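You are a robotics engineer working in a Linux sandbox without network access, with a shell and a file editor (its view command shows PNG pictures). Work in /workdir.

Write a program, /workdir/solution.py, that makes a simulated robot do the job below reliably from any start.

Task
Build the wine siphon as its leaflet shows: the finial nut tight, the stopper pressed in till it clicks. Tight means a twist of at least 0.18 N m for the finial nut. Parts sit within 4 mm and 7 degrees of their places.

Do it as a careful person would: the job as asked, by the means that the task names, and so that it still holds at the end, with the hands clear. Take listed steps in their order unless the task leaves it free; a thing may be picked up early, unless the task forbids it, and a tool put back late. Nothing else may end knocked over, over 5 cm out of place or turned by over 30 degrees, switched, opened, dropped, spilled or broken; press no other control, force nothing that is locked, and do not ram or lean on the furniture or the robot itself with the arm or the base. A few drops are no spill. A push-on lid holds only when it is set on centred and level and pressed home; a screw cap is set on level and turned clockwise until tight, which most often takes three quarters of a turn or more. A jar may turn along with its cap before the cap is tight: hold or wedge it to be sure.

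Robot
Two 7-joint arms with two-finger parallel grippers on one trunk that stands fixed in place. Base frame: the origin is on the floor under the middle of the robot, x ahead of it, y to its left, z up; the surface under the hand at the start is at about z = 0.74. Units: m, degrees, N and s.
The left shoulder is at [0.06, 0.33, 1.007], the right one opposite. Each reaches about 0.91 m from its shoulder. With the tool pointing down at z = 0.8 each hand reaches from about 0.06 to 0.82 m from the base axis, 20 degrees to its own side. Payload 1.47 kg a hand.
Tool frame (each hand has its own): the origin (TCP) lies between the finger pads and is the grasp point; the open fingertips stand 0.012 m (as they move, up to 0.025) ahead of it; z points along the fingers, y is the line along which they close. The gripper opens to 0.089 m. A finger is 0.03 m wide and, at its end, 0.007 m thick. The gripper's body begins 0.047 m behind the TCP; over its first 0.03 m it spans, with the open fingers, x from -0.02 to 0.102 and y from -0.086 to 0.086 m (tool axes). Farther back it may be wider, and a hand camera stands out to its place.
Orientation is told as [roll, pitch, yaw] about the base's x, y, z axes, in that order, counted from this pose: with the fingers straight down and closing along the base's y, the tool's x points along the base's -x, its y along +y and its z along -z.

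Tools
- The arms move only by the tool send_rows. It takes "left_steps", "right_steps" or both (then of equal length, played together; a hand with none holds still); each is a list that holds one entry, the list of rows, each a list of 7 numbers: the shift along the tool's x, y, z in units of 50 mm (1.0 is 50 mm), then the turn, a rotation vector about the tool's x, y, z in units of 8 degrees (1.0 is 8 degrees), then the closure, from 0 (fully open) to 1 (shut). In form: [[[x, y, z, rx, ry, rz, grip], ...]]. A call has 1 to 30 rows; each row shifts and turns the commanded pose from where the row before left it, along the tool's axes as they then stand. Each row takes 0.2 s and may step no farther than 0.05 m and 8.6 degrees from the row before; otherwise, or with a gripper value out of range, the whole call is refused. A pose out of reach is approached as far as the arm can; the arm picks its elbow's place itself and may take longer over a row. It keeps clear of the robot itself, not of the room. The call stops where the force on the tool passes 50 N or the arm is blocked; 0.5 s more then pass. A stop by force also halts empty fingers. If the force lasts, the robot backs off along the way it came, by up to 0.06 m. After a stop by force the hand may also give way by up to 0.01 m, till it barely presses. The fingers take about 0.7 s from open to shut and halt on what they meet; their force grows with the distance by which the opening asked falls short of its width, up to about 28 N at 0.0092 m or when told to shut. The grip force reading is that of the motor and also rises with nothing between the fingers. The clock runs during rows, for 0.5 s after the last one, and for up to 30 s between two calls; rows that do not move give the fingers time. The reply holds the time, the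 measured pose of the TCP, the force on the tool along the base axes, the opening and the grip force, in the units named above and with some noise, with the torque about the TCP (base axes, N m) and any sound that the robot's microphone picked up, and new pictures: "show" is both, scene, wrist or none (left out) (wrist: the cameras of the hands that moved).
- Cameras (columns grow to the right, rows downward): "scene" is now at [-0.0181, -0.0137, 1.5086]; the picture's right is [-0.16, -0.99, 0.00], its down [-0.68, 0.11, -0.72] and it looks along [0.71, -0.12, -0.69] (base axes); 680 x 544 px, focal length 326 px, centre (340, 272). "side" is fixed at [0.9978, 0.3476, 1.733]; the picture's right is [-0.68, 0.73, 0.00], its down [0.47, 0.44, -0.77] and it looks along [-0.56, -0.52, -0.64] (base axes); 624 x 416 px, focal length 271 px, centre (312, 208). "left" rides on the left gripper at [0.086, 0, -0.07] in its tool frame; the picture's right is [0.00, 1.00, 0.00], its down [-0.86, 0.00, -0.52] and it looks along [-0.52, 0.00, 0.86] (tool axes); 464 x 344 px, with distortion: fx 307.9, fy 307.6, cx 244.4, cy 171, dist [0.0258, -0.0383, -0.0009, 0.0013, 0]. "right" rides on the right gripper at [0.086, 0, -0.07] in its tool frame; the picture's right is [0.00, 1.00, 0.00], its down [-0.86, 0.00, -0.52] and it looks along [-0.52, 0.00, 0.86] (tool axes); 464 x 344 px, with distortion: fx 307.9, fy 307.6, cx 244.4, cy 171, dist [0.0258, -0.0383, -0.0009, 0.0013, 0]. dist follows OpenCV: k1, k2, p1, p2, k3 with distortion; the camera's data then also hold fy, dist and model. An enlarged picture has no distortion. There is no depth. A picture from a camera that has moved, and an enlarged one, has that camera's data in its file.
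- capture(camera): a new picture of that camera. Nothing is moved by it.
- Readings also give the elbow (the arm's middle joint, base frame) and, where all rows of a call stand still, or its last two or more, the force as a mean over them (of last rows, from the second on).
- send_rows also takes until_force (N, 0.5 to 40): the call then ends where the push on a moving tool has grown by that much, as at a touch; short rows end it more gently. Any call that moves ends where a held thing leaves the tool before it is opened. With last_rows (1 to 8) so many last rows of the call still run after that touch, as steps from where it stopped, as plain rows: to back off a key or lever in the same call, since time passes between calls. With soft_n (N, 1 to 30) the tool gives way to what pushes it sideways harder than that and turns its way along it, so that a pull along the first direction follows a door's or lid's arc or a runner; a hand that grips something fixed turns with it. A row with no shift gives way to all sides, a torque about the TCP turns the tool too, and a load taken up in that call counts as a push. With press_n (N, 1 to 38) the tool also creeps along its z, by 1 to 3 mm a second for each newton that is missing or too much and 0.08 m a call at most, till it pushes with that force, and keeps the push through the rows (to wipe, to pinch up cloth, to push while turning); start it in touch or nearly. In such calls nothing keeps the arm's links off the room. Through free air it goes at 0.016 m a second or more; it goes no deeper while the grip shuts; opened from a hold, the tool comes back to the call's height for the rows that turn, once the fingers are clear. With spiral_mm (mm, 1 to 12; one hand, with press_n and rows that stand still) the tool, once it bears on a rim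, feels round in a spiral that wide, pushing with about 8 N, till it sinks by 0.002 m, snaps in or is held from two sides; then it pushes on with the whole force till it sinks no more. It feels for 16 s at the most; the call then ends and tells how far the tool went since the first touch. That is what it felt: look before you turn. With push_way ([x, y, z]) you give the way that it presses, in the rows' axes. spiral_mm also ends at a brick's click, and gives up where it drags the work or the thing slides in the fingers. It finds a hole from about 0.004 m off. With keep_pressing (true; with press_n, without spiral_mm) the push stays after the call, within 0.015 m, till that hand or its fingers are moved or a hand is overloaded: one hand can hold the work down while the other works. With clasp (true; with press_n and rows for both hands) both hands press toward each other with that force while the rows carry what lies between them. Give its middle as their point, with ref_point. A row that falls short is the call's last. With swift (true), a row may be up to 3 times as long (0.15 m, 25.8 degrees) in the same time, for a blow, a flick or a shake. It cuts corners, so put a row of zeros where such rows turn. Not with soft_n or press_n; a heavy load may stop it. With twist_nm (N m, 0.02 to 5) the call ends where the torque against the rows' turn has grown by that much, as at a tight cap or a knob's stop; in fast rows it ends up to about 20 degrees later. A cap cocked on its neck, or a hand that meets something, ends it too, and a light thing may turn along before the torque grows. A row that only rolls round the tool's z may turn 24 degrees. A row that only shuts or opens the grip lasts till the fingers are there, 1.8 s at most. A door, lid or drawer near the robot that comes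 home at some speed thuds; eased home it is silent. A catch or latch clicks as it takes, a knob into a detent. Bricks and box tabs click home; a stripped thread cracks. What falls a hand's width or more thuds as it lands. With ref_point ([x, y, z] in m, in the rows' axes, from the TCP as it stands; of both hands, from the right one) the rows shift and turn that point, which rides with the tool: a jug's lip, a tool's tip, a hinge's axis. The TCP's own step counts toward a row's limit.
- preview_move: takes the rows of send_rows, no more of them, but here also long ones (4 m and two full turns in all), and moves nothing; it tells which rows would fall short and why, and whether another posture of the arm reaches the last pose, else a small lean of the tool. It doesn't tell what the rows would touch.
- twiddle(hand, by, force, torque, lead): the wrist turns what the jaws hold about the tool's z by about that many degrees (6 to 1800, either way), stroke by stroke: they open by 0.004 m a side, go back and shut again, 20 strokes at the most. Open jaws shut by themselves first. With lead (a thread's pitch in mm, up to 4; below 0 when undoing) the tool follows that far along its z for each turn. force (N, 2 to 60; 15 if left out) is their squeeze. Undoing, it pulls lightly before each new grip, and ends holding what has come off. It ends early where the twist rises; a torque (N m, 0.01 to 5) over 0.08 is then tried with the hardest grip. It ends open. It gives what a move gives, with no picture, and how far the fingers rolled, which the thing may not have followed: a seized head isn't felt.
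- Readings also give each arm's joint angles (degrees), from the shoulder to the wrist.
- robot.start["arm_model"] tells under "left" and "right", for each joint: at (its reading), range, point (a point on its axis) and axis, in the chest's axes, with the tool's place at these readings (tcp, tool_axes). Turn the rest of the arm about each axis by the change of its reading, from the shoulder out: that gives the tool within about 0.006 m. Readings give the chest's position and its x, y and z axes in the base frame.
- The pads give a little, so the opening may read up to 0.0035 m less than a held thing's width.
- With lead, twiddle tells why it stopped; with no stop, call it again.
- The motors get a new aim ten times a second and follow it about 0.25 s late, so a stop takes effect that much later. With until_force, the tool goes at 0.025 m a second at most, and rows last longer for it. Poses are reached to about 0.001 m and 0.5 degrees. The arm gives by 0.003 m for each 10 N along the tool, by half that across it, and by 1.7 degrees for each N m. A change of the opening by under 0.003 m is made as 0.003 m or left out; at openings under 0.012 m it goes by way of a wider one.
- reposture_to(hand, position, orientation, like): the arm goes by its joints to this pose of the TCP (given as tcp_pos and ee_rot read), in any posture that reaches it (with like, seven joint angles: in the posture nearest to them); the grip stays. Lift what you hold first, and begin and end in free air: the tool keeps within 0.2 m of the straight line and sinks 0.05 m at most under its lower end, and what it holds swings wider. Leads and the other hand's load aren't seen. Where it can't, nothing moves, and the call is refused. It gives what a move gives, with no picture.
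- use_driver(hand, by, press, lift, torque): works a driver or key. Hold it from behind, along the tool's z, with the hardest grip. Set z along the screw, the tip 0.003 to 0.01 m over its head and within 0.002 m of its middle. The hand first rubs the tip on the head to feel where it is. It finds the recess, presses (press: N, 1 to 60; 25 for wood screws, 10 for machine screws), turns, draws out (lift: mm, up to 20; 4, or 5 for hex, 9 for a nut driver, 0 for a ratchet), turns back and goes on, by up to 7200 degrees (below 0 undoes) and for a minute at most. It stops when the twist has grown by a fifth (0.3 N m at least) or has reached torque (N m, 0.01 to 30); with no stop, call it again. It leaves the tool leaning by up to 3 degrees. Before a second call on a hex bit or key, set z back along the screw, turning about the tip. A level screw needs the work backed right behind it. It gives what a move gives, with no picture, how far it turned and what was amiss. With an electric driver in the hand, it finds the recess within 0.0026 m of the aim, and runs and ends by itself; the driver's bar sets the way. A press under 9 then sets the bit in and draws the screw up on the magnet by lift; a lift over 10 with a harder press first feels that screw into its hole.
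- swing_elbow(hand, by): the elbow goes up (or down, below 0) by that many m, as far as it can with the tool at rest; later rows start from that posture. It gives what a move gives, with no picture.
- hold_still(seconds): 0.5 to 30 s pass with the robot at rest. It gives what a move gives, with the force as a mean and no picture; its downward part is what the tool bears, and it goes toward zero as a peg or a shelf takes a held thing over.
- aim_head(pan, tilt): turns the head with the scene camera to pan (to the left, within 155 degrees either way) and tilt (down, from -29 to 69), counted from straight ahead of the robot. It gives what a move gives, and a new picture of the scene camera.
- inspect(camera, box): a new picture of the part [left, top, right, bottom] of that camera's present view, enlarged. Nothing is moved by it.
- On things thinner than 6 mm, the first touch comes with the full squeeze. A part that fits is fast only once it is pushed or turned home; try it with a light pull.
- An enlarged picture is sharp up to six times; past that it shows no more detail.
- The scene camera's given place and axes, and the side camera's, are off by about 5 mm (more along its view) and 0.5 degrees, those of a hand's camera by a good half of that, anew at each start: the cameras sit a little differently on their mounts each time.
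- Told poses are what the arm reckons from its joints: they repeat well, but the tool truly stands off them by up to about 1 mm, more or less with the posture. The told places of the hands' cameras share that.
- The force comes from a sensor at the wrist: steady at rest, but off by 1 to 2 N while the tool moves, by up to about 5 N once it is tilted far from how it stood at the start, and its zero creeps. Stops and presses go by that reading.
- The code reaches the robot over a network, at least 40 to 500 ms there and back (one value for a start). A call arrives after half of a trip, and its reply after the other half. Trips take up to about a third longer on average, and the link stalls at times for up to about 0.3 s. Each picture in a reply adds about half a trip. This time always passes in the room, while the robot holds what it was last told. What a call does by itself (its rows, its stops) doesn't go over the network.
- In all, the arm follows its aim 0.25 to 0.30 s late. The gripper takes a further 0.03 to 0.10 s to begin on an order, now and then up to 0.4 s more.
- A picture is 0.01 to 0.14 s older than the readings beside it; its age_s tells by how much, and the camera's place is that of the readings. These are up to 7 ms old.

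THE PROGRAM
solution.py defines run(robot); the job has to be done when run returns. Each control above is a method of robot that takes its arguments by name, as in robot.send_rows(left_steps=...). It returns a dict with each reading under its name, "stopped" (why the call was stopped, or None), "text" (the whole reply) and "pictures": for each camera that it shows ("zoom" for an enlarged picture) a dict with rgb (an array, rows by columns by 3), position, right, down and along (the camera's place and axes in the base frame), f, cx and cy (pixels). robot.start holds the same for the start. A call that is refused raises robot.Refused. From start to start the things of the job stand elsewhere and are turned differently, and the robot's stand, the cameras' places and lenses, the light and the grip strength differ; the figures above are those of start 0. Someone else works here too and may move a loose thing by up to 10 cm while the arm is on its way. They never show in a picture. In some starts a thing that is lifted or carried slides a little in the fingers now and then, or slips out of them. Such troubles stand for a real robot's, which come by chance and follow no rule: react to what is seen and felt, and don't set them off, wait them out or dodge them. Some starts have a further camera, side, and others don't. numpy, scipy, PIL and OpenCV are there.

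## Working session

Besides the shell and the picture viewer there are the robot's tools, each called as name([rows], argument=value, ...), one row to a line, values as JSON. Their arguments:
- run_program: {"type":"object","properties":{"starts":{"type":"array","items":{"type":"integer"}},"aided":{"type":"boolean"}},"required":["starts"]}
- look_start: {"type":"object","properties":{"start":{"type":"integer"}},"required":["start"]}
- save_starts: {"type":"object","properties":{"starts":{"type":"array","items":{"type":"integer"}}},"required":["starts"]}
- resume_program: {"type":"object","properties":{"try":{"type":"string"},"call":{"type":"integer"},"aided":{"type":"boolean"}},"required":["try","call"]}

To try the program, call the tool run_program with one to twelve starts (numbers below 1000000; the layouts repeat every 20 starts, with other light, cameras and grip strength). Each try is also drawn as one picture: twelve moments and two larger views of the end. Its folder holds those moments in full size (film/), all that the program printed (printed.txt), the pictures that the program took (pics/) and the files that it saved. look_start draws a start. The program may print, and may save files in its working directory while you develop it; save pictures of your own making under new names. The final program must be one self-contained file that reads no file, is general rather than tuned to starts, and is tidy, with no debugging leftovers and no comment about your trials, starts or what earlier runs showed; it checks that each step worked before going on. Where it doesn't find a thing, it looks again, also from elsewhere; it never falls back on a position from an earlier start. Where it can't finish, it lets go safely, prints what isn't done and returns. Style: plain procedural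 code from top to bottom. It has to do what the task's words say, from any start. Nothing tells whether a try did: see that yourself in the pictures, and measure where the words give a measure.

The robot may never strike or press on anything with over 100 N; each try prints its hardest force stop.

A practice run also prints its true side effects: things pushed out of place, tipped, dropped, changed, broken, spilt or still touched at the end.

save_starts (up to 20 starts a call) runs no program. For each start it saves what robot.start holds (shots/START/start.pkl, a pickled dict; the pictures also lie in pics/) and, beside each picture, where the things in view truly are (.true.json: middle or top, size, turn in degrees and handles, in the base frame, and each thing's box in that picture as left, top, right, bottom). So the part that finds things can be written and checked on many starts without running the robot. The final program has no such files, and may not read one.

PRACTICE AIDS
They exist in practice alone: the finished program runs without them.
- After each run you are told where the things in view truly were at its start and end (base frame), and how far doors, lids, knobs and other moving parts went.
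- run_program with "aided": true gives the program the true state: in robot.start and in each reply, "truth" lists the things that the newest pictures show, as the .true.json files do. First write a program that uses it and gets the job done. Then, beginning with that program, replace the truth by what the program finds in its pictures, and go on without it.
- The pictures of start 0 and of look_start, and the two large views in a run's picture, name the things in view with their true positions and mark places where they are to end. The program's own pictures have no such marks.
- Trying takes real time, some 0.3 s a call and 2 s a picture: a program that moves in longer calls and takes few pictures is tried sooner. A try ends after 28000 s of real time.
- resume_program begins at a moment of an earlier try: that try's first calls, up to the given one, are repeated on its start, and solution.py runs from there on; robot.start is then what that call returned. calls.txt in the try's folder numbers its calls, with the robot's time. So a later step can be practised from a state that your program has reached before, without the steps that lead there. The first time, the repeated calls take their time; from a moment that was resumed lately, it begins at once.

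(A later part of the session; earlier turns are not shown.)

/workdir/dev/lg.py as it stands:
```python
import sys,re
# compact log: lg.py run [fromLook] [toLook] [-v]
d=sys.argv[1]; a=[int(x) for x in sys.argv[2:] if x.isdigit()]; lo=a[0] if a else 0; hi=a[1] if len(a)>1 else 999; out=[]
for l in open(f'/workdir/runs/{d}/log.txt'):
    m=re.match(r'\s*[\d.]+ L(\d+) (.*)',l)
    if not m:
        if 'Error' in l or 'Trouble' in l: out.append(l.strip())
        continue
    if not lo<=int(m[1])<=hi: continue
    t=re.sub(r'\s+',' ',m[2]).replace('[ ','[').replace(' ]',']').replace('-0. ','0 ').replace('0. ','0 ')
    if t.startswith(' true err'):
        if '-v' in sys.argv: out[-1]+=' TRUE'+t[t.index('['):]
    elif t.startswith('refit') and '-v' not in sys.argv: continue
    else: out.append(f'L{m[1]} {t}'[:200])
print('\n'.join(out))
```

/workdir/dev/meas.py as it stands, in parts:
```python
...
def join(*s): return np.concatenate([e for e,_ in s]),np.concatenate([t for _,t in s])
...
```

run_program(starts=[40,41,43,44,45,46,47,48,49,50,51,52], aided=true)

```text
start 40: the program ran to its end; ended at 1641 s after 629 calls; force stops 0; side effects: ws tube is still touched; picture: runs/017_start40/film.png
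truly, at the start (base frame, m): copper drip dish middle [0.495, -0.07, 0.747], turned -24.0 degrees; stoneware tasting cup middle [0.498, 0.073, 0.764], turned 38.0 degrees; square iron post middle [0.633, 0.108, 0.813], turned -96.0 degrees; ring arm middle [0.644, -0.285, 0.746], turned 11.0 degrees; iron vine leaf middle [0.508, -0.331, 0.746], turned 18.0 degrees; cork ring middle [0.671, -0.467, 0.749], turned -94.0 degrees; siphon flask middle [0.65, 0.282, 0.823], turned 84.0 degrees; ice tube middle [0.642, 0.202, 0.786], turned 84.0 degrees; finial nut middle [0.503, -0.183, 0.753], turned -90.0 degrees; tube stopper middle [0.637, 0.156, 0.757], turned 84.0 degrees; parts holder middle [0.642, 0.2, 0.768], turned -96.0 degrees; siphon foot middle [0.63, -0.09, 0.768], turned -90.0 degrees
truly, at the end (base frame, m): copper drip dish middle [0.631, -0.05, 0.763], turned -9.0 degrees; stoneware tasting cup middle [0.63, -0.049, 0.784], turned 39.0 degrees; square iron post middle [0.63, -0.139, 0.824], turned -90.0 degrees; ring arm middle [0.631, -0.083, 0.863], turned -91.0 degrees; iron vine leaf middle [0.629, -0.164, 0.876], turned -91.0 degrees; cork ring middle [0.632, -0.05, 0.87], turned -93.0 degrees; siphon flask middle [0.633, -0.05, 0.906], turned 31.0 degrees; ice tube middle [0.529, -0.014, 1.019], turned 35.0 degrees; finial nut middle [0.63, -0.138, 0.899], turned -106.0 degrees; tube stopper middle [0.639, 0.155, 0.757], turned 85.0 degrees; siphon foot middle [0.63, -0.09, 0.768], turned -90.0 degrees; parts holder middle [0.643, 0.199, 0.768], turned -95.0 degrees; tap leaflet middle [0.811, 0.13, 0.873], turned 90.0 degrees
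CRASH n run
    try: _run(_Robot(robot))
         ~~~~^^^^^^^^^^^^^^^
  File "solution.py", line 1331, in run
    build(name)
    ~~~~~^^^^^^
  File "solution.py", line 1321, in build
    raise Trouble(f'the {name} could not be set in its place')
<run_path>.Trouble: the tube could not be set in its place

start 41: the program ran to its end; ended at 379 s after 172 calls; force stops 1, the hardest at 60 N; side effects: ws finial is still touched; picture: runs/017_start41/film.png
truly, at the start (base frame, m): copper drip dish middle [0.387, 0.002, 0.747], turned 103.0 degrees; stoneware tasting cup middle [0.384, 0.266, 0.764], turned -7.0 degrees; square iron post middle [0.555, 0.157, 0.813], turned -88.0 degrees; ring arm middle [0.578, -0.22, 0.746], turned -100.0 degrees; iron vine leaf middle [0.422, -0.166, 0.746], turned -92.0 degrees; cork ring middle [0.436, -0.497, 0.749], turned 156.0 degrees; siphon flask middle [0.55, 0.332, 0.823], turned 92.0 degrees; ice tube middle [0.552, 0.252, 0.786], turned 92.0 degrees; finial nut middle [0.629, -0.352, 0.753], turned 172.0 degrees; tube stopper middle [0.554, 0.205, 0.757], turned 92.0 degrees; parts holder middle [0.553, 0.249, 0.768], turned -88.0 degrees; siphon foot middle [0.53, 0.01, 0.768], turned -90.0 degrees; siphon leaflet middle [0.781, -0.24, 0.873], turned -88.0 degrees; tap leaflet middle [0.711, 0.23, 0.873], turned 90.0 degrees; basket pin middle [0.585, -0.52, 0.769], turned 90.0 degrees
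truly, at the end (base frame, m): copper drip dish middle [0.53, 0.05, 0.763], turned 103.0 degrees; stoneware tasting cup middle [0.529, 0.05, 0.784], turned -7.0 degrees; square iron post middle [0.53, -0.039, 0.824], turned -90.0 degrees; ring arm middle [0.53, 0.017, 0.861], turned -90.0 degrees; iron vine leaf middle [0.531, -0.064, 0.874], turned -89.0 degrees; cork ring middle [0.436, -0.497, 0.749], turned 156.0 degrees; siphon flask middle [0.55, 0.332, 0.823], turned 92.0 degrees; ice tube middle [0.552, 0.252, 0.786], turned 92.0 degrees; finial nut middle [0.6, -0.347, 0.76], turned -7.0 degrees; tube stopper middle [0.554, 0.205, 0.757], turned 92.0 degrees; pin block middle [0.585, -0.545, 0.751], turned 90.0 degrees; thrust plate middle [0.695, -0.545, 0.751], turned 90.0 degrees; siphon leaflet middle [0.817, -0.235, 0.873], turned -82.0 degrees; half-moon board middle [0.799, -0.535, 0.747], turned 90.0 degrees; press block middle [0.695, -0.64, 0.753], turned 90.0 degrees; spindle wing nut middle [0.585, -0.67, 0.752], turned 90.0 degrees
CRASH in run
    try: _run(_Robot(robot))
         ~~~~^^^^^^^^^^^^^^^
  File "solution.py", line 1331, in run
    build(name)
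    ~~~~~^^^^^^
  File "solution.py", line 1321, in build
    raise Trouble(f'the {name} could not be set in its place')
<run_path>.Trouble: the nut could not be set in its place

start 43: the program ran to its end; ended at 415 s after 206 calls; force stops 0; side effects: ws finial is still touched; picture: runs/017_start43/film.png
truly, at the start (base frame, m): copper drip dish middle [0.381, 0.071, 0.747], turned 30.0 degrees; stoneware tasting cup middle [0.402, -0.162, 0.764], turned 94.0 degrees; square iron post middle [0.519, 0.072, 0.813], turned -84.0 degrees; ring arm middle [0.548, -0.388, 0.746], turned -73.0 degrees; iron vine leaf middle [0.543, -0.556, 0.746], turned 26.0 degrees; cork ring middle [0.407, -0.535, 0.749], turned -161.0 degrees; siphon flask middle [0.501, 0.246, 0.823], turned 96.0 degrees; ice tube middle [0.509, 0.167, 0.786], turned 96.0 degrees; finial nut middle [0.421, -0.268, 0.753], turned -107.0 degrees; tube stopper middle [0.514, 0.12, 0.757], turned 96.0 degrees; parts holder middle [0.509, 0.164, 0.768], turned -84.0 degrees; tap leaflet middle [0.711, 0.08, 0.873], turned 90.0 degrees; siphon foot middle [0.53, -0.14, 0.768], turned -90.0 degrees; siphon leaflet middle [0.739, -0.392, 0.873], turned -90.0 degrees
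truly, at the end (base frame, m): copper drip dish middle [0.53, -0.101, 0.763], turned 30.0 degrees; stoneware tasting cup middle [0.529, -0.1, 0.784], turned 94.0 degrees; square iron post middle [0.53, -0.189, 0.824], turned -90.0 degrees; ring arm middle [0.53, -0.134, 0.861], turned -90.0 degrees; iron vine leaf middle [0.53, -0.214, 0.874], turned -90.0 degrees; cork ring middle [0.407, -0.535, 0.749], turned -161.0 degrees; siphon flask middle [0.501, 0.246, 0.823], turned 96.0 degrees; ice tube middle [0.509, 0.167, 0.786], turned 96.0 degrees; finial nut middle [0.418, -0.276, 0.777], turned -103.0 degrees; tube stopper middle [0.514, 0.12, 0.757], turned 96.0 degrees; siphon foot middle [0.53, -0.14, 0.768], turned -90.0 degrees; siphon leaflet middle [0.739, -0.392, 0.873], turned -90.0 degrees; parts holder middle [0.509, 0.164, 0.768], turned -84.0 degrees; basket pin middle [0.585, -0.67, 0.769], turned 90.0 degrees
CRASH in run
    try: _run(_Robot(robot))
         ~~~~^^^^^^^^^^^^^^^
  File "solution.py", line 1331, in run
    build(name)
    ~~~~~^^^^^^
  File "solution.py", line 1321, in build
    raise Trouble(f'the {name} could not be set in its place')
<run_path>.Trouble: the nut could not be set in its place

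start 44: the program ran to its end; ended at 360 s after 187 calls; force stops 0; side effects: ws finial is still touched; picture: runs/017_start44/film.png
truly, at the start (base frame, m): copper drip dish middle [0.415, 0.24, 0.747], turned -102.0 degrees; stoneware tasting cup middle [0.458, 0.054, 0.764], turned -5.0 degrees; square iron post middle [0.54, 0.121, 0.813], turned -90.0 degrees; ring arm middle [0.59, -0.491, 0.746], turned -57.0 degrees; iron vine leaf middle [0.365, -0.385, 0.746], turned 93.0 degrees; cork ring middle [0.496, -0.28, 0.749], turned -49.0 degrees; siphon flask middle [0.541, 0.296, 0.823], turned 90.0 degrees; ice tube middle [0.54, 0.216, 0.786], turned 90.0 degrees; finial nut middle [0.488, -0.411, 0.753], turned -80.0 degrees; tube stopper middle [0.54, 0.169, 0.757], turned 90.0 degrees; parts holder middle [0.54, 0.213, 0.768], turned -90.0 degrees; tap leaflet middle [0.711, 0.13, 0.873], turned 90.0 degrees; siphon foot middle [0.53, -0.09, 0.768], turned -90.0 degrees
truly, at the end (base frame, m): copper drip dish middle [0.531, -0.05, 0.763], turned -117.0 degrees; stoneware tasting cup middle [0.53, -0.05, 0.784], turned -4.0 degrees; square iron post middle [0.53, -0.139, 0.824], turned -90.0 degrees; ring arm middle [0.53, -0.083, 0.861], turned -90.0 degrees; iron vine leaf middle [0.53, -0.164, 0.874], turned -90.0 degrees; cork ring middle [0.496, -0.28, 0.749], turned -49.0 degrees; siphon flask middle [0.541, 0.296, 0.823], turned 90.0 degrees; ice tube middle [0.54, 0.216, 0.786], turned 90.0 degrees; finial nut middle [0.484, -0.408, 0.775], turned -98.0 degrees; tube stopper middle [0.54, 0.169, 0.757], turned 90.0 degrees; basket pin middle [0.585, -0.62, 0.769], turned 90.0 degrees; pin block middle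 [0.585, -0.645, 0.751], turned 90.0 degrees; basket pin middle [0.585, -0.67, 0.769], turned 90.0 degrees; siphon leaflet middle [0.796, -0.33, 0.873], turned -90.0 degrees; siphon foot middle [0.53, -0.09, 0.768], turned -90.0 degrees; thrust plate middle [0.695, -0.645, 0.751], turned 90.0 degrees
CRASH in run
    try: _run(_Robot(robot))
         ~~~~^^^^^^^^^^^^^^^
  File "solution.py", line 1331, in run
    build(name)
    ~~~~~^^^^^^
  File "solution.py", line 1321, in build
    raise Trouble(f'the {name} could not be set in its place')
<run_path>.Trouble: the nut could not be set in its place

start 45: the program ran to its end; ended at 1225 s after 530 calls; force stops 0; side effects: none; picture: runs/017_start45/film.png
truly, at the start (base frame, m): copper drip dish middle [0.537, 0.154, 0.747], turned -25.0 degrees; stoneware tasting cup middle [0.534, 0.268, 0.764], turned 179.0 degrees; square iron post middle [0.698, 0.052, 0.813], turned -89.0 degrees; ring arm middle [0.615, -0.289, 0.746], turned -84.0 degrees; iron vine leaf middle [0.571, 0.061, 0.746], turned 166.0 degrees; cork ring middle [0.582, -0.523, 0.749], turned 50.0 degrees; siphon flask middle [0.695, 0.227, 0.823], turned 91.0 degrees; ice tube middle [0.696, 0.147, 0.786], turned 91.0 degrees; finial nut middle [0.548, -0.398, 0.753], turned -71.0 degrees; tube stopper middle [0.697, 0.1, 0.757], turned 91.0 degrees; parts holder middle [0.696, 0.144, 0.768], turned -89.0 degrees; siphon foot middle [0.68, -0.09, 0.768], turned -90.0 degrees
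truly, at the end (base frame, m): copper drip dish middle [0.679, -0.052, 0.765], turned -40.0 degrees; stoneware tasting cup middle [0.679, -0.051, 0.786], turned 151.0 degrees; square iron post middle [0.68, -0.139, 0.824], turned -90.0 degrees; ring arm middle [0.68, -0.083, 0.861], turned -90.0 degrees; iron vine leaf middle [0.681, -0.164, 0.874], turned -90.0 degrees; cork ring middle [0.582, -0.523, 0.749], turned 50.0 degrees; siphon flask middle [0.695, 0.227, 0.823], turned 91.0 degrees; ice tube middle [0.696, 0.147, 0.786], turned 91.0 degrees; finial nut middle [0.548, -0.398, 0.753], turned -71.0 degrees; tube stopper middle [0.697, 0.1, 0.757], turned 91.0 degrees
CRASH n run
    try: _run(_Robot(robot))
         ~~~~^^^^^^^^^^^^^^^
  File "solution.py", line 1331, in run
    build(name)
    ~~~~~^^^^^^
  File "solution.py", line 1321, in build
    raise Trouble(f'the {name} could not be set in its place')
<run_path>.Trouble: the leaf could not be set in its place

start 46: the program ran to its end; ended at 2372 s after 1290 calls; force stops 0; side effects: ws ring is still touched; picture: runs/017_start46/film.png
truly, at the start (base frame, m): copper drip dish middle [0.564, -0.093, 0.747], turned 139.0 degrees; stoneware tasting cup middle [0.546, 0.088, 0.764], turned -152.0 degrees; square iron post middle [0.665, 0.106, 0.813], turned -98.0 degrees; ring arm middle [0.71, -0.475, 0.746], turned -24.0 degrees; iron vine leaf middle [0.587, -0.281, 0.746], turned 91.0 degrees; cork ring middle [0.741, -0.279, 0.749], turned -59.0 degrees; siphon flask middle [0.689, 0.279, 0.823], turned 82.0 degrees; ice tube middle [0.678, 0.2, 0.786], turned 82.0 degrees; finial nut middle [0.645, -0.379, 0.753], turned 23.0 degrees; tube stopper middle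 [0.672, 0.153, 0.757], turned 82.0 degrees; parts holder middle [0.678, 0.197, 0.768], turned -98.0 degrees; siphon foot middle [0.68, -0.09, 0.768], turned -90.0 degrees; siphon leaflet middle [0.931, -0.315, 0.873], turned -85.0 degrees; basket pin middle [0.735, -0.62, 0.769], turned 90.0 degrees; tap leaflet middle [0.861, 0.13, 0.873], turned 90.0 degrees
truly, at the end (base frame, m): copper drip dish middle [0.681, -0.05, 0.763], turned 138.0 degrees; stoneware tasting cup middle [0.68, -0.049, 0.784], turned -151.0 degrees; square iron post middle [0.68, -0.14, 0.824], turned -90.0 degrees; ring arm middle [0.679, -0.084, 0.863], turned -90.0 degrees; iron vine leaf middle [0.68, -0.165, 0.876], turned -90.0 degrees; cork ring middle [0.678, -0.053, 0.878], turned -55.0 degrees; siphon flask middle [0.689, 0.279, 0.823], turned 82.0 degrees; ice tube middle [0.678, 0.2, 0.786], turned 82.0 degrees; finial nut middle [0.68, -0.139, 0.899], turned 1.0 degrees; tube stopper middle [0.672, 0.153, 0.757], turned 82.0 degrees; siphon foot middle [0.68, -0.09, 0.768], turned -90.0 degrees; tap leaflet middle [0.861, 0.13, 0.873], turned 90.0 degrees; parts holder middle [0.678, 0.197, 0.768], turned -98.0 degrees; siphon leaflet middle [0.931, -0.315, 0.873], turned -85.0 degrees
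CRASH n run
    try: _run(_Robot(robot))
         ~~~~^^^^^^^^^^^^^^^
  File "solution.py", line 1331, in run
    build(name)
    ~~~~~^^^^^^
  File "solution.py", line 1321, in build
    raise Trouble(f'the {name} could not be set in its place')
<run_path>.Trouble: the cork could not be set in its place

start 47: the program ran to its end; ended at 901 s after 354 calls; force stops 0; side effects: none; picture: runs/017_start47/film.png
truly, at the start (base frame, m): copper drip dish middle [0.364, 0.183, 0.747], turned 178.0 degrees; stoneware tasting cup middle [0.372, 0.431, 0.764], turned -46.0 degrees; square iron post middle [0.488, 0.257, 0.813], turned -85.0 degrees; ring arm middle [0.478, -0.161, 0.746], turned -114.0 degrees; iron vine leaf middle [0.369, -0.336, 0.746], turned 34.0 degrees; cork ring middle [0.336, -0.033, 0.749], turned -18.0 degrees; siphon flask middle [0.472, 0.431, 0.823], turned 95.0 degrees; ice tube middle [0.479, 0.351, 0.786], turned 95.0 degrees; finial nut middle [0.369, -0.219, 0.753], turned 63.0 degrees; tube stopper middle [0.483, 0.305, 0.757], turned 95.0 degrees; siphon leaflet middle [0.681, -0.188, 0.873], turned -89.0 degrees; parts holder middle [0.479, 0.349, 0.768], turned -85.0 degrees; siphon foot middle [0.48, 0.06, 0.768], turned -90.0 degrees; tap leaflet middle [0.661, 0.28, 0.873], turned 90.0 degrees; basket pin middle [0.535, -0.47, 0.769], turned 90.0 degrees
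truly, at the end (base frame, m): copper drip dish middle [0.48, 0.1, 0.763], turned 178.0 degrees; stoneware tasting cup middle [0.48, 0.099, 0.784], turned -46.0 degrees; square iron post middle [0.48, 0.011, 0.824], turned -90.0 degrees; ring arm middle [0.481, 0.067, 0.863], turned -91.0 degrees; iron vine leaf middle [0.48, -0.014, 0.876], turned -91.0 degrees; cork ring middle [0.481, 0.101, 0.87], turned -32.0 degrees; siphon flask middle [0.482, 0.1, 0.906], turned 90.0 degrees; ice tube middle [0.483, 0.099, 0.954], turned 90.0 degrees; finial nut middle [0.48, 0.012, 0.899], turned 106.0 degrees; tube stopper middle [0.483, 0.1, 0.998], turned 90.0 degrees; parts holder middle [0.479, 0.349, 0.768], turned -85.0 degrees; basket pin middle [0.535, -0.47, 0.769], turned 90.0 degrees; basket pin middle [0.535, -0.52, 0.769], turned 90.0 degrees; pin block middle [0.535, -0.495, 0.751], turned 90.0 degrees; spindle wing nut middle [0.535, -0.62, 0.752], turned 90.0 degrees; tap leaflet middle [0.661, 0.28, 0.873], turned 90.0 degrees

start 48: the program ran to its end; ended at 868 s after 364 calls; force stops 0; side effects: ws tube is still touched; picture: runs/017_start48/film.png
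truly, at the start (base frame, m): copper drip dish middle [0.475, 0.184, 0.747], turned 78.0 degrees; stoneware tasting cup middle [0.461, 0.001, 0.764], turned -71.0 degrees; square iron post middle [0.596, 0.074, 0.813], turned -93.0 degrees; ring arm middle [0.549, -0.323, 0.746], turned -70.0 degrees; iron vine leaf middle [0.452, -0.559, 0.746], turned 106.0 degrees; cork ring middle [0.428, -0.43, 0.749], turned -114.0 degrees; siphon flask middle [0.605, 0.249, 0.823], turned 87.0 degrees; ice tube middle [0.601, 0.169, 0.786], turned 87.0 degrees; finial nut middle [0.427, -0.293, 0.753], turned -79.0 degrees; tube stopper middle [0.599, 0.122, 0.757], turned 87.0 degrees; parts holder middle [0.601, 0.166, 0.768], turned -93.0 degrees; siphon foot middle [0.58, -0.09, 0.768], turned -90.0 degrees; tap leaflet middle [0.761, 0.13, 0.873], turned 90.0 degrees
truly, at the end (base frame, m): copper drip dish middle [0.581, -0.05, 0.763], turned 78.0 degrees; stoneware tasting cup middle [0.58, -0.049, 0.784], turned -72.0 degrees; square iron post middle [0.58, -0.139, 0.824], turned -90.0 degrees; ring arm middle [0.581, -0.082, 0.862], turned -91.0 degrees; iron vine leaf middle [0.58, -0.162, 0.877], turned -91.0 degrees; cork ring middle [0.581, -0.049, 0.868], turned -96.0 degrees; siphon flask middle [0.582, -0.049, 0.904], turned 47.0 degrees; ice tube middle [0.583, -0.05, 0.952], turned 50.0 degrees; finial nut middle [0.581, -0.137, 0.899], turned -74.0 degrees; tube stopper middle [0.599, 0.122, 0.757], turned 87.0 degrees; parts holder middle [0.601, 0.166, 0.768], turned -93.0 degrees; tap leaflet middle [0.761, 0.13, 0.873], turned 90.0 degrees; siphon foot middle [0.58, -0.09, 0.768], turned -90.0 degrees
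CRASH un
    try: _run(_Robot(robot))
         ~~~~^^^^^^^^^^^^^^^
  File "solution.py", line 1331, in run
    build(name)
    ~~~~~^^^^^^
  File "solution.py", line 1321, in build
    raise Trouble(f'the {name} could not be set in its place')
<run_path>.Trouble: the stopper could not be set in its place

start 49: the program ran to its end; ended at 544 s after 181 calls; force stops 0; side effects: none; picture: runs/017_start49/film.png
truly, at the start (base frame, m): copper drip dish middle [0.521, 0.071, 0.747], turned 114.0 degrees; stoneware tasting cup middle [0.495, -0.028, 0.764], turned -160.0 degrees; square iron post middle [0.618, 0.18, 0.813], turned -68.0 degrees; ring arm middle [0.614, -0.316, 0.746], turned -82.0 degrees; iron vine leaf middle [0.493, -0.118, 0.746], turned 39.0 degrees; cork ring middle [0.496, -0.416, 0.749], turned -141.0 degrees; siphon flask middle [0.554, 0.343, 0.823], turned 112.0 degrees; ice tube middle [0.583, 0.269, 0.786], turned 112.0 degrees; finial nut middle [0.636, -0.196, 0.753], turned -15.0 degrees; tube stopper middle [0.6, 0.225, 0.757], turned 112.0 degrees; parts holder middle [0.584, 0.266, 0.768], turned -68.0 degrees; tap leaflet middle [0.811, 0.18, 0.873], turned 90.0 degrees; siphon foot middle [0.63, -0.04, 0.768], turned -90.0 degrees
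truly, at the end (base frame, m): copper drip dish middle [0.631, 0.0, 0.763], turned 114.0 degrees; stoneware tasting cup middle [0.63, 0.001, 0.784], turned -161.0 degrees; square iron post middle [0.63, -0.089, 0.824], turned -90.0 degrees; ring arm middle [0.631, -0.033, 0.861], turned -90.0 degrees; iron vine leaf middle [0.63, -0.114, 0.874], turned -90.0 degrees; cork ring middle [0.496, -0.416, 0.749], turned -141.0 degrees; siphon flask middle [0.554, 0.343, 0.823], turned 112.0 degrees; ice tube middle [0.583, 0.269, 0.786], turned 112.0 degrees; finial nut middle [0.636, -0.196, 0.753], turned -15.0 degrees; tube stopper middle [0.6, 0.225, 0.757], turned 112.0 degrees; siphon leaflet middle [0.82, -0.295, 0.873], turned -96.0 degrees; siphon foot middle [0.63, -0.04, 0.768], turned -90.0 degrees; parts holder middle [0.584, 0.266, 0.768], turned -68.0 degrees; basket pin middle [0.685, -0.57, 0.769], turned 90.0 degrees
CRASH in run
    try: _run(_Robot(robot))
         ~~~~^^^^^^^^^^^^^^^
  File "solution.py", line 1331, in run
    build(name)
    ~~~~~^^^^^^
  File "solution.py", line 1321, in build
    raise Trouble(f'the {name} could not be set in its place')
<run_path>.Trouble: the nut could not be set in its place

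start 50: the program ran to its end; ended at 335 s after 132 calls; force stops 0; side effects: none; picture: runs/017_start50/film.png
truly, at the start (base frame, m): copper drip dish middle [0.366, -0.031, 0.747], turned 85.0 degrees; stoneware tasting cup middle [0.378, 0.297, 0.764], turned 28.0 degrees; square iron post middle [0.464, 0.073, 0.813], turned -96.0 degrees; ring arm middle [0.437, -0.318, 0.746], turned 36.0 degrees; iron vine leaf middle [0.35, -0.158, 0.746], turned -102.0 degrees; cork ring middle [0.435, -0.472, 0.749], turned 77.0 degrees; siphon flask middle [0.483, 0.247, 0.823], turned 84.0 degrees; ice tube middle [0.474, 0.168, 0.786], turned 84.0 degrees; finial nut middle [0.512, -0.47, 0.753], turned -151.0 degrees; tube stopper middle [0.469, 0.121, 0.757], turned 84.0 degrees; siphon leaflet middle [0.679, -0.341, 0.873], turned -89.0 degrees; siphon foot middle [0.48, -0.09, 0.768], turned -90.0 degrees; parts holder middle [0.474, 0.165, 0.768], turned -96.0 degrees; tap leaflet middle [0.661, 0.13, 0.873], turned 90.0 degrees; basket pin middle [0.535, -0.62, 0.769], turned 90.0 degrees
truly, at the end (base frame, m): copper drip dish middle [0.48, -0.051, 0.763], turned 85.0 degrees; stoneware tasting cup middle [0.48, -0.052, 0.784], turned 27.0 degrees; square iron post middle [0.48, -0.14, 0.824], turned -90.0 degrees; ring arm middle [0.437, -0.318, 0.746], turned 36.0 degrees; iron vine leaf middle [0.35, -0.158, 0.746], turned -102.0 degrees; cork ring middle [0.435, -0.472, 0.749], turned 77.0 degrees; siphon flask middle [0.483, 0.247, 0.823], turned 84.0 degrees; ice tube middle [0.474, 0.168, 0.786], turned 84.0 degrees; finial nut middle [0.512, -0.47, 0.753], turned -151.0 degrees; tube stopper middle [0.469,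 0.121, 0.757], turned 84.0 degrees; siphon leaflet middle [0.679, -0.341, 0.873], turned -89.0 degrees; siphon foot middle [0.48, -0.09, 0.768], turned -90.0 degrees; parts holder middle [0.474, 0.165, 0.768], turned -96.0 degrees; basket pin middle [0.535, -0.62, 0.769], turned 90.0 degrees
CRASH in run
    try: _run(_Robot(robot))
         ~~~~^^^^^^^^^^^^^^^
  File "solution.py", line 1331, in run
    build(name)
    ~~~~~^^^^^^
  File "solution.py", line 1321, in build
    raise Trouble(f'the {name} could not be set in its place')
<run_path>.Trouble: the arm could not be set in its place

start 51: the program ran to its end; ended at 861 s after 330 calls; force stops 0; side effects: none; picture: runs/017_start51/film.png
truly, at the start (base frame, m): copper drip dish middle [0.437, 0.116, 0.747], turned -175.0 degrees; stoneware tasting cup middle [0.372, 0.204, 0.764], turned -111.0 degrees; square iron post middle [0.546, 0.07, 0.813], turned -88.0 degrees; ring arm middle [0.436, -0.296, 0.746], turned -97.0 degrees; iron vine leaf middle [0.373, -0.012, 0.746], turned 175.0 degrees; cork ring middle [0.481, -0.503, 0.749], turned -129.0 degrees; siphon flask middle [0.54, 0.245, 0.823], turned 92.0 degrees; ice tube middle [0.542, 0.165, 0.786], turned 92.0 degrees; finial nut middle [0.43, -0.157, 0.753], turned 67.0 degrees; tube stopper middle [0.544, 0.118, 0.757], turned 92.0 degrees; parts holder middle [0.543, 0.163, 0.768], turned -88.0 degrees; siphon foot middle [0.53, -0.09, 0.768], turned -90.0 degrees; tap leaflet middle [0.711, 0.13, 0.873], turned 90.0 degrees; siphon leaflet middle [0.794, -0.336, 0.873], turned -88.0 degrees
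truly, at the end (base frame, m): copper drip dish middle [0.531, -0.049, 0.763], turned -179.0 degrees; stoneware tasting cup middle [0.53, -0.05, 0.784], turned -107.0 degrees; square iron post middle [0.53, -0.139, 0.824], turned -90.0 degrees; ring arm middle [0.531, -0.083, 0.863], turned -91.0 degrees; iron vine leaf middle [0.53, -0.164, 0.876], turned -91.0 degrees; cork ring middle [0.531, -0.049, 0.87], turned -83.0 degrees; siphon flask middle [0.532, -0.05, 0.906], turned 90.0 degrees; ice tube middle [0.532, -0.049, 0.954], turned 64.0 degrees; finial nut middle [0.531, -0.138, 0.899], turned 53.0 degrees; tube stopper middle [0.532, -0.048, 0.998], turned 120.0 degrees; basket pin middle [0.585, -0.62, 0.769], turned 90.0 degrees; parts holder middle [0.543, 0.163, 0.768], turned -88.0 degrees

start 52: the program ran to its end; ended at 754 s after 308 calls; force stops 0; side effects: none; picture: runs/017_start52/film.png
truly, at the start (base frame, m): copper drip dish middle [0.472, 0.171, 0.747], turned 105.0 degrees; stoneware tasting cup middle [0.438, 0.385, 0.764], turned 104.0 degrees; square iron post middle [0.612, 0.176, 0.813], turned -85.0 degrees; ring arm middle [0.536, -0.323, 0.746], turned 117.0 degrees; iron vine leaf middle [0.506, -0.155, 0.746], turned 126.0 degrees; cork ring middle [0.532, -0.458, 0.749], turned -159.0 degrees; siphon flask middle [0.598, 0.35, 0.823], turned 95.0 degrees; ice tube middle [0.604, 0.27, 0.786], turned 95.0 degrees; finial nut middle [0.426, -0.316, 0.753], turned -158.0 degrees; tube stopper middle [0.608, 0.224, 0.757], turned 95.0 degrees; siphon foot middle [0.58, 0.01, 0.768], turned -90.0 degrees; parts holder middle [0.604, 0.268, 0.768], turned -85.0 degrees; siphon leaflet middle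 [0.768, -0.241, 0.873], turned -90.0 degrees; tap leaflet middle [0.761, 0.23, 0.873], turned 90.0 degrees
truly, at the end (base frame, m): copper drip dish middle [0.58, 0.05, 0.763], turned 105.0 degrees; stoneware tasting cup middle [0.579, 0.049, 0.784], turned 104.0 degrees; square iron post middle [0.58, -0.039, 0.824], turned -90.0 degrees; ring arm middle [0.581, 0.016, 0.863], turned -91.0 degrees; iron vine leaf middle [0.58, -0.064, 0.876], turned -91.0 degrees; cork ring middle [0.582, 0.05, 0.87], turned -129.0 degrees; siphon flask middle [0.582, 0.05, 0.906], turned 91.0 degrees; ice tube middle [0.581, 0.051, 0.954], turned 61.0 degrees; finial nut middle [0.58, -0.038, 0.899], turned -132.0 degrees; tube stopper middle [0.581, 0.052, 0.998], turned 90.0 degrees; basket pin middle [0.635, -0.52, 0.769], turned 90.0 degrees; parts holder middle [0.604, 0.268, 0.768], turned -86.0 degrees; basket pin middle [0.635, -0.57, 0.769], turned 90.0 degrees
```

```bash
cd /workdir; cat > dev/tr.py <<'E'
import sys,re,glob
# troubles only: tr.py 017 [max]
for d in sorted(glob.glob(f'/workdir/runs/{sys.argv[1]}*')):
    out=[];last=None
    for l in open(d+'/log.txt'):
        m=re.match(r'\s*[\d.]+ L(\d+) (.*)',l)
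        if m and re.match('TROUBLE|SLID|STOP(?!.*torque asked)|HEARD (?!snap)|END|reposture',m[2]):
            t=re.sub(r'\s+',' ',m[2])[:130]
            if t!=last: out.append(f'L{m[1]} {t}')
            last=t
    n=int(sys.argv[2]) if len(sys.argv)>2 else 5
    print(d.split('/')[-1],'\n   '.join(['']+(out[:n]+out[-1:] if len(out)>n+1 else out)))
E
python3 dev/tr.py 017 4
```

```text
017_start40 
   L38 SLID
   L49 reposture right [ -17.8 -38.6 -0.5 135.2 -0.3 83.3 -154.6]
   L66 TROUBLE tube the tube does not go into its place
   L70 SLID
   L183 END real 2867 {'send_rows': 1819, 'inspect': 258, 'preview_move': 38, 'twiddle': 169, 'reposture_to': 2} cpu 415
017_start41 
   L25 STOP send_rows stopped in row 7 (right hand): the held thing left the tool; the commanded pose is now the measured one
   L25 TROUBLE arm the right hand was stopped: stopped in row 7 (right hand): the held thing left the tool; the commanded pose is now the
   L39 STOP send_rows stopped in row 15 (right hand): the force on the tool passed its limit at 60 N (the readings are from after the sto
   L39 TROUBLE nut the right hand was stopped: stopped in row 15 (right hand): the force on the tool passed its limit at 60 N (the readin
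   L40 END real 686 {'send_rows': 381, 'inspect': 67, 'preview_move': 22, 'hold_still': 5} cpu 65
017_start43 
   L0 reposture right [-83.2 -56.6 38.4 132.3 31.4 96.7 167.6]
   L21 SLID
   L38 TROUBLE nut the right hand falls short of [ 0.33 -0.29 0.747 -180. -179.331]
   L38 TROUBLE nut the right hand falls short of [ 0.421 -0.266 0.788 -107.246 0. ]
   L38 END real 748 {'send_rows': 414, 'reposture_to': 5, 'inspect': 58, 'preview_move': 22, 'hold_still': 29} cpu 60
017_start44 
   L36 TROUBLE nut the right hand falls short of [ 0.331 -0.441 0.748 -180. -179.933]
   L36 TROUBLE nut the right hand falls short of [ 0.487 -0.409 0.788 -80.392 0. ]
   L36 END real 655 {'send_rows': 330, 'inspect': 55, 'preview_move': 26, 'hold_still': 26} cpu 61
017_start45 
   L35 TROUBLE leaf the leaf does not sit in its place
   L53 TROUBLE leaf the leaf is not to be seen
   L109 reposture right [ -10.3 -38.9 -5.5 135.1 -3.5 83.6 -150.7]
   L125 TROUBLE leaf the leaf is not to be seen
   L197 END real 1666 {'send_rows': 989, 'inspect': 293, 'preview_move': 27, 'hold_still': 4, 'reposture_to': 5} cpu 196
017_start46 
   L49 TROUBLE nut the nut does not go into its place
   L156 TROUBLE cork the right hand falls short of [ 0.674 -0.05 0.898 -120.039 -13.046]
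   L157 SLID
   L166 TROUBLE cork the right hand falls short of [ 0.677 -0.057 0.898 -120.082 -26.413]
   L264 END real 3641 {'send_rows': 2636, 'inspect': 337, 'preview_move': 46, 'hold_still': 59, 'twiddle': 168} cpu 217
017_start47 
   L40 TROUBLE leaf the leaf does not go into its place
   L76 END real 1414 {'send_rows': 836, 'inspect': 118, 'preview_move': 32, 'twiddle': 184} cpu 87
017_start48 
   L36 SLID
   L59 STOP send_rows stopped in row 11 (right hand): the arm was blocked (forearm on something outside); the commanded pose is now the m
   L59 STOP send_rows stopped in row 12 (right hand): the arm was blocked (forearm on something outside); the commanded pose is now the m
   L59 TROUBLE stopper the fingers touched something on their way to the stopper
   L77 END real 1334 {'send_rows': 761, 'inspect': 108, 'preview_move': 33, 'hold_still': 5, 'twiddle': 170} cpu 87
017_start49 
   L33 TROUBLE nut there is no way to stand the nut up
   L42 END real 957 {'send_rows': 456, 'inspect': 61, 'preview_move': 23, 'hold_still': 4} cpu 250
017_start50 
   L16 SLID
   L23 TROUBLE arm no hand can take the arm to its place
   L32 END real 613 {'send_rows': 295, 'inspect': 51, 'preview_move': 21} cpu 85
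017_start51 
   L33 SLID
   L66 reposture right [ -15.2 -38.7 -2.2 135.3 -1.4 83.1 -153.5]
   L66 END real 1335 {'send_rows': 783, 'inspect': 106, 'preview_move': 30, 'hold_still': 5, 'twiddle': 178, 'reposture_to': 2} cpu 79
017_start52 
   L49 reposture right [ -17.8 -38.8 -0.4 135.2 -0.3 83.4 -154.6]
   L64 reposture left [ 62.8 -68.8 -41.3 130.7 -40.1 107.2 -104.9]
   L64 END real 1192 {'send_rows': 660, 'inspect': 86, 'preview_move': 26, 'hold_still': 1, 'twiddle': 172, 'reposture_to': 4} cpu 74
```

```bash
cd /workdir; python3 dev/lg.py 017_start40 30 67 | cut -c1-150 | grep -v "^L.. twiddle" | head -70
```

```text
L30 sits arm 0.74 [0.5 0.9 0.] 3.3 0.3
L30 plan leaf right [0.484 -0.336 0.77 -72.606 0.] [0.634 -0.139 0.899 -180.217 0.] [-4. 0 21.5]
L32 gripped leaf 0.0241 [-0.3 0.4 0.8 0.2 0.1] [-0.4 0.2 1.]
L34 insert leaf
L34 lower 3 True 2.5 [0 0.1 0.9]
L34 lower 3.5 True 2.5 [-0.2 0.3 1.5]
L34 lower 6.75 True 2.4 [-0.2 0.5 3.]
L34 lower 10 True 2.2 [-0.1 -0.3 3.3]
L35 sits leaf 0.66 [-3. 0.3 0.1] 12.3 0.4
L35 plan nut right [0.505 -0.172 0.772 -90.622 35.] [0.465 -0.219 0.77 -75. -55.] [2.5 0 21.7]
L37 gripped nut 0.0269 [-0.6 -0.1 2.1 0 0.2] [0.1 0.7 0.9]
L38 SLID
L38 lower 3 True 1.1 [0.2 0.2 0.6]
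L39 plan nut right [0.461 -0.202 0.771 -45. 0.] [0.629 -0.139 0.919 -45.48 0.] [0 0 11.7]
L41 gripped nut 0.0269 [0.1 -0.9 0.8 0.1 0.] [-0.1 0.5 1.]
L43 insert nut
L43 lower 3 True 0.1 [-0.1 0 0.7]
L43 STOP twiddle the twist at the wrist rose to the torque asked for
L44 sits nut 0.7 [-0.6 0.3 -0.] 0.2 0.0
L44 sits arm 0.67 [0 -0.1 -0.] 0.2 -0.1
L44 sits leaf 0.76 [-1. -0.7 0.] 0.5 -0.7
L44 plan cork right [0.67 -0.467 0.771 -45. 0.] [0.628 -0.047 0.892 -45.028 0.] [-4. 0 17.4]
L46 gripped cork 0.0588 [-0.3 -0.5 0.4 0.2 0.3] [0 0.3 0.9]
L48 insert cork
L48 lower 3 True 0.3 [0.3 -0.1 0.7]
L49 sits cork 0.9 [0 -0.7 0.] 0.8 0.0
L49 reposture right [-17.8 -38.6 -0.5 135.2 -0.3 83.3 -154.6]
L49 plan flask left [0.646 0.274 0.907 54.17 22.] [0.624 -0.05 0.99 -0.115 22.] [0 0 18.6]
L51 gripped flask 0.0303 [0.1 0 -0.2 0.3 -0.2] [0 0.3 0.1]
L53 insert flask
L53 lower 3 True 0.5 [0.2 -0.2 0.4]
L54 sits flask 0.59 [1. -0.4 0.] 0.8 -0.0
L54 plan tube left [0.639 0.199 0.846 39.19 32.] [0.629 -0.049 1.014 -0.389 32.] [9. 0 22.8]
L56 gripped tube 0.0316 [-0.6 0.3 0 0.2 0.] [0.3 -0.2 0.1]
L57 find foot [[0.37, 0.21], [0.37, 0.2], [0.36, 0.2]] [0.7371 -0.1092 0.74]
L58 find foot [[0.85, 0.66], [0.39, 0.2], [0.37, 0.22]] [0.63 -0.0912 0.74]
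L59 find foot [[0.35, 0.18], [0.31, 0.16], [0.3, 0.14]] [0.7327 -0.0075 0.74]
L60 find foot [[0.84, 0.65], [0.37, 0.18], [0.34, 0.19]] [0.6298 -0.0909 0.74]
L61 find foot [[0.4, 0.25], [0.37, 0.2], [0.37, 0.2]] [0.7204 -0.0313 0.74]
L62 find foot [[0.82, 0.63], [0.36, 0.17], [0.32, 0.17]] [0.6297 -0.0912 0.74]
L63 find foot [[0.35, 0.19], [0.35, 0.18], [0.34, 0.18]] [0.7377 -0.11 0.74]
L64 find foot [[0.84, 0.64], [0.41, 0.21], [0.36, 0.21]] [0.6298 -0.091 0.74]
L65 find foot [[0.37, 0.19], [0.36, 0.18], [0.36, 0.2]] [0.7321 -0.009 0.74]
L66 find foot [[0.83, 0.63], [0.37, 0.17], [0.32, 0.17]] [0.6297 -0.091 0.74]
L66 TROUBLE tube the tube does not go into its place
L67 lower 3 True 0.3 [-0.2 -0.2 0.6]
L67 plan tube left [0.639 0.2 0.846 38.991 32.] [0.628 -0.049 1.014 -0.439 32.] [9. 0 22.8]
raise Trouble(f'the {name} could not be set in its place')
<run_path>.Trouble: the tube could not be set in its place
```

```bash
cd /workdir; cat > dev/vs.py <<'E'
import cv2,numpy as np,sys
# vs.py run n n n ... -> /tmp/a.png
ims=[];d=None
for a in sys.argv[1:]:
    if '_' in a: d=a; continue
    ims.append(cv2.resize(cv2.imread(f'/workdir/runs/{d}/v{int(a):03d}.jpg'),(522,392),interpolation=cv2.INTER_AREA))
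c=min(3,len(ims))
while len(ims)%c: ims.append(ims[0]*0)
cv2.imwrite('/tmp/a.png',np.vstack([np.hstack(ims[i:i+c]) for i in range(0,len(ims),c)]))
E
python3 dev/vs.py 017_start40 52 53 54 56 57 38; python3 dev/lg.py 017_start40 52 57 -v | grep refit | cut -c1-150;  python3 dev/lg.py 017_start40 38 38 -v | grep refit | cut -c1-150
```

```text
L52 refit flask 0.62 [0 0.1 0.1] [0 0.7 0.] TRUE[-0.2 -0.6 -0.4] tilt 0.7 0
L52 refit flask 0.62 [0 0.2 0.1] [0 0.7 0.4] TRUE[-0.3 -0.6 -0.4] tilt 0.7 0
L52 refit foot 0.74 [0 0.2 0.] [0 0 -0.1] TRUE[0.4 -0.9 0.] tilt 0.0 0
L52 refit cork 0.92 [-0.3 -0.1 -0.] [0 0 -0.] TRUE[-0.4 -0.1 -0.3] tilt 0.8 1
L53 refit flask 0.52 [0.1 -0.1 -0.] [0.1 1.5 0.] TRUE[-2. 0 -0.1] tilt 0.7 1
L53 refit flask 0.56 [1.8 -0.3 -0.8] [0.5 1.9 -0.] TRUE[-0.8 0.4 -0.9] tilt 1.1 1
L53 refit foot 0.71 [0.1 0 0.] [0 0 -0.] TRUE[0.5 -0.9 0.] tilt 0.0 0
L53 refit foot 0.63 [0.2 0 0.] [0 0 -0.2] TRUE[0.6 -0.9 0.] tilt 0.0 0
L53 refit cork 0.74 [-0.1 -0.1 0.] [0 0 -0.] TRUE[-0.3 -0.3 -0.3] tilt 0.8 1
L54 refit flask 0.59 [1. -0.4 0.] [-0.5 0.6 0.] TRUE[-0.5 0.1 -0.3] tilt 0.8 1
L54 refit flask 0.6 [-0.3 1.1 -3.1] [0 3.3 -0.] TRUE[1.8 1. -3.6] tilt 3.3 1
L55 refit holder 0.73 [0.3 -0.2 0.] [0 0 -0.2] TRUE[0 -0.6 -0.2] tilt 0.0 0
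L55 refit tube 0.74 [0 0.3 0.] [0 0 0.] TRUE[0.2 0.1 0.] tilt 0.0 0
L56 refit holder 0.81 [-0.4 0.4 0.] [0 0 -0.1] TRUE[-0.4 -0.2 -0.2] tilt 0.0 0
L56 refit holder 0.72 [-0.2 0.3 0.] [0 0 -0.] TRUE[-0.2 -0.4 -0.2] tilt 0.0 0
L56 refit tube 0.76 [0.2 0.1 0.] [-0.1 0 0.] TRUE[0.2 0.4 0.] tilt 0.1 0
L57 refit tube 0.82 [0 -0.2 -0.] [0.4 0.1 0.] TRUE[0.6 -0.6 0.3] tilt 0.4 1
L57 refit tube 0.83 [0.1 -0.2 -0.] [0.4 0.1 0.] TRUE[0.7 -0.6 0.3] tilt 0.4 1
L57 refit foot 0.0 [0 0 0.] [0 0 0.] TRUE[0.6 -0.9 0.] tilt 0.0 0
L38 refit nut 0.38 [-0.5 -0.9 -0.3] [-0.1 -0.1 0.] TRUE[-1.1 0.6 -1.2] tilt 0.1 2
L38 refit nut 0.67 [0.9 -2.6 1.] [4.7 2.6 0.2] TRUE[0.2 -1. 0.1] tilt 5.4 2
```

View /tmp/a.png

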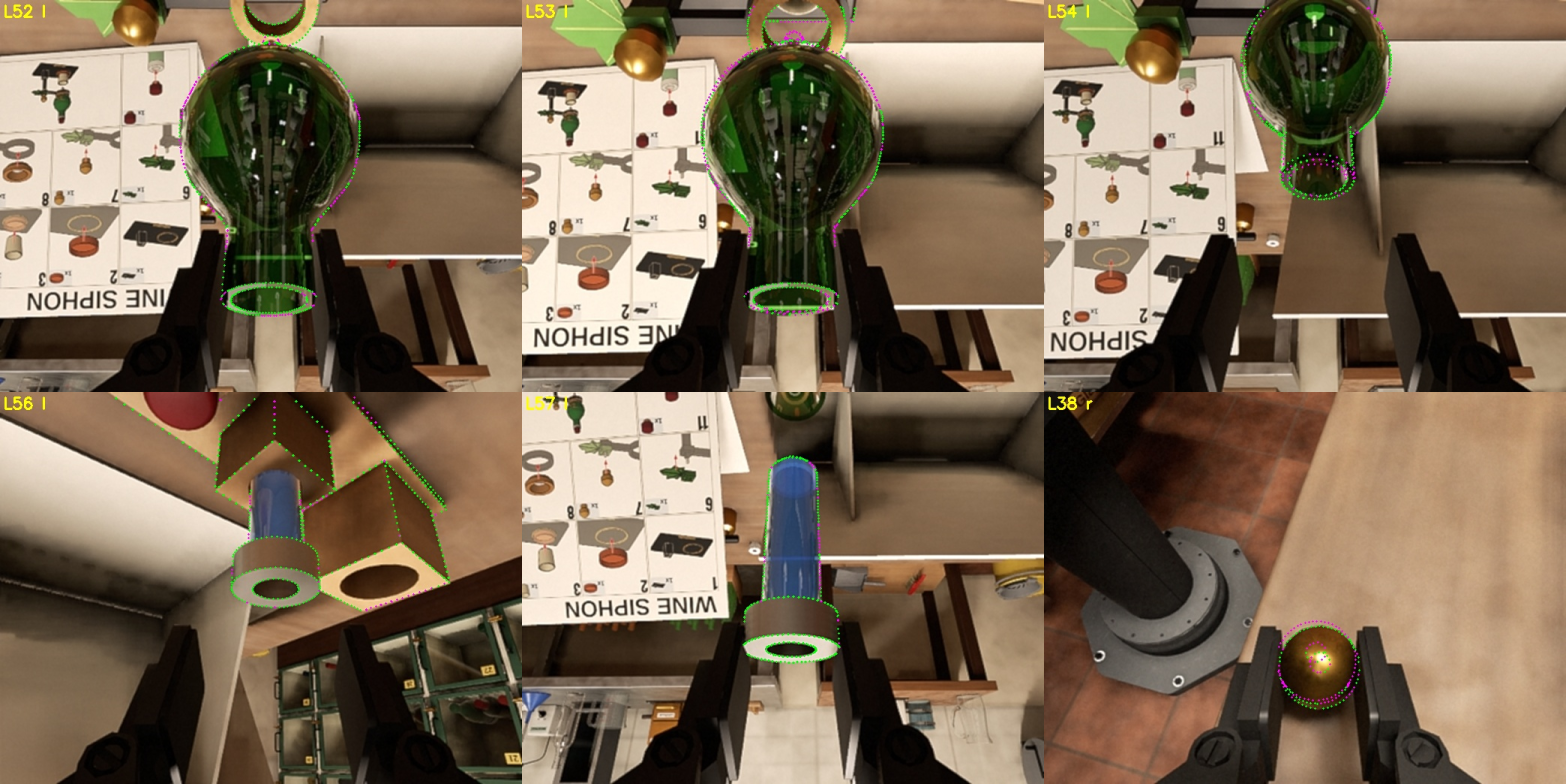

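```bash
cd /workdir; python3 dev/lg.py 017_start45 8 37 | cut -c1-150 | grep -v "find\|gripped\|insert"; python3 dev/lg.py 017_start45 35 35 -v | grep refit; echo; python3 dev/lg.py 017_start47 28 46 | cut -c1-150 | grep -v "find\|insert" | awk 'NR<14 || NR>30'; python3 dev/vs.py 017_start45 13 34 35 017_start47 32 34 40
```

```text
L8 mount right 0.65 [-1.1 0.2 -0.1]
L8 depth left [-7.3 -5.9 -3.7 -3.2 -2.4 -2.4 -2.1 -1.8 -1.3 -1.2 -1.2 -0.7 -0.4 0 1.6]
L8 depth right [-6.1 -3.3 -2.5 -2.1 -0.8 -0.8 -0.8 -0.8 -0.3 -0.1 0.3 0.3 0.8 0.8 1.9 1.9]
L8 plan dish right [0.538 0.157 0.77 -120 -12.] [0.682 -0.047 0.786 -134.798 -12.] [-7.5 0 19.]
L12 lower 3 True 2.9 [0.3 0.3 0.7]
L12 lower 3.5 True 2.2 [0.1 0.1 0.6]
L13 sits dish 0.83 [0.6 -1. 2.2] 4.3 -0.1
L13 plan cup left [0.529 0.264 0.796 45. 22.] [0.674 -0.055 0.818 0.248 22.] [0 0 15.1]
L15 plan cup right [0.523 0.212 0.795 15. 12.] [0.677 -0.054 0.817 -14.752 12.] [0 0 12.8]
L19 lower 3 True 1.4 [0 0.3 1.]
L20 sits cup 0.74 [0.7 -0.2 0.] 2.9 -0.0
L20 plan post right [0.692 0.052 0.855 -178.129 -22.] [0.675 -0.141 0.866 -179.673 -22.] [0 0 19.]
L24 lower 3 True 31.4 [1.3 0.5 -0.8]
L24 lower 3.5 True 12.0 [0.6 0.7 -0.2]
L24 lower 6.75 True -0.3 [-0.6 0.2 1.8]
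L25 sits post 0.62 [-0.1 -0.1 0.] 0.4 0.5
L25 plan arm right [0.618 -0.309 0.767 -84.196 0.] [0.679 -0.106 0.884 -89.781 0.] [-1. 0 20.4]
L29 lower 3 True 1.4 [-0.2 -0.1 0.5]
L30 sits arm 0.79 [-0.3 -0.7 0.] 4.2 -0.1
L30 plan leaf right [0.598 0.054 0.77 -194.14 0.] [0.681 -0.138 0.899 -89.864 0.] [-4. 0 21.5]
L34 lower 3 True 2.5 [0.2 -0.1 1.]
L34 lower 3.5 True 2.5 [0 -0.1 1.]
L34 lower 6.75 True 2.5 [-0.2 0.2 2.6]
L34 lower 10 True 2.3 [-0.2 -0.1 3.4]
L35 sits leaf 0.76 [1.3 0.1 4.2] 13.2 -0.3
L35 TROUBLE leaf the leaf does not sit in its place
raise Trouble(f'the {name} could not be set in its place')
<run_path>.Trouble: the leaf could not be set in its place
L35 refit leaf 0.48 [1. 1. -0.] [7.1 0.7 0.1] TRUE[1.3 -1.9 -2.1] tilt 7.1 14
L35 refit leaf 0.76 [1.3 0.1 4.2] [13.2 0 -0.3] TRUE[1.4 -3. -0.6] tilt 13.2 14

L28 sits arm 0.81 [0.3 0.2 0.] 3.9 -0.0
L28 plan leaf right [0.345 -0.346 0.77 -56.126 0.] [0.483 0.01 0.899 -179.843 0.] [-4. 0 21.5]
L30 gripped leaf 0.024 [-0.3 -0.2 -0.1 0.2 0.1] [-0.3 -0.7 -0.2]
L32 lower 3 True 5.0 [1.2 0 1.4]
L32 lower 3.5 True 5.0 [0.4 -0.2 1.5]
L32 lower 6.75 True 4.8 [0.8 0 2.7]
L32 lower 10 True 4.3 [0.7 -0.3 2.7]
L34 lower 3 True 11.6 [1. -1.1 0.9]
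L34 lower 3.5 True 10.4 [0.9 -0.9 0.7]
L34 lower 6.75 True 3.9 [0.3 -0.5 2.1]
L34 lower 10 True 3.8 [0.6 0 3.]
L36 lower 3 True 10.7 [0.8 -0.8 0.6]
L36 lower 3.5 True 4.3 [0.6 -1. 1.5]
L46 lower 6.75 True 2.5 [0.1 0.3 2.9]
L46 lower 10 True 2.5 [0.3 -0.2 3.3]
```

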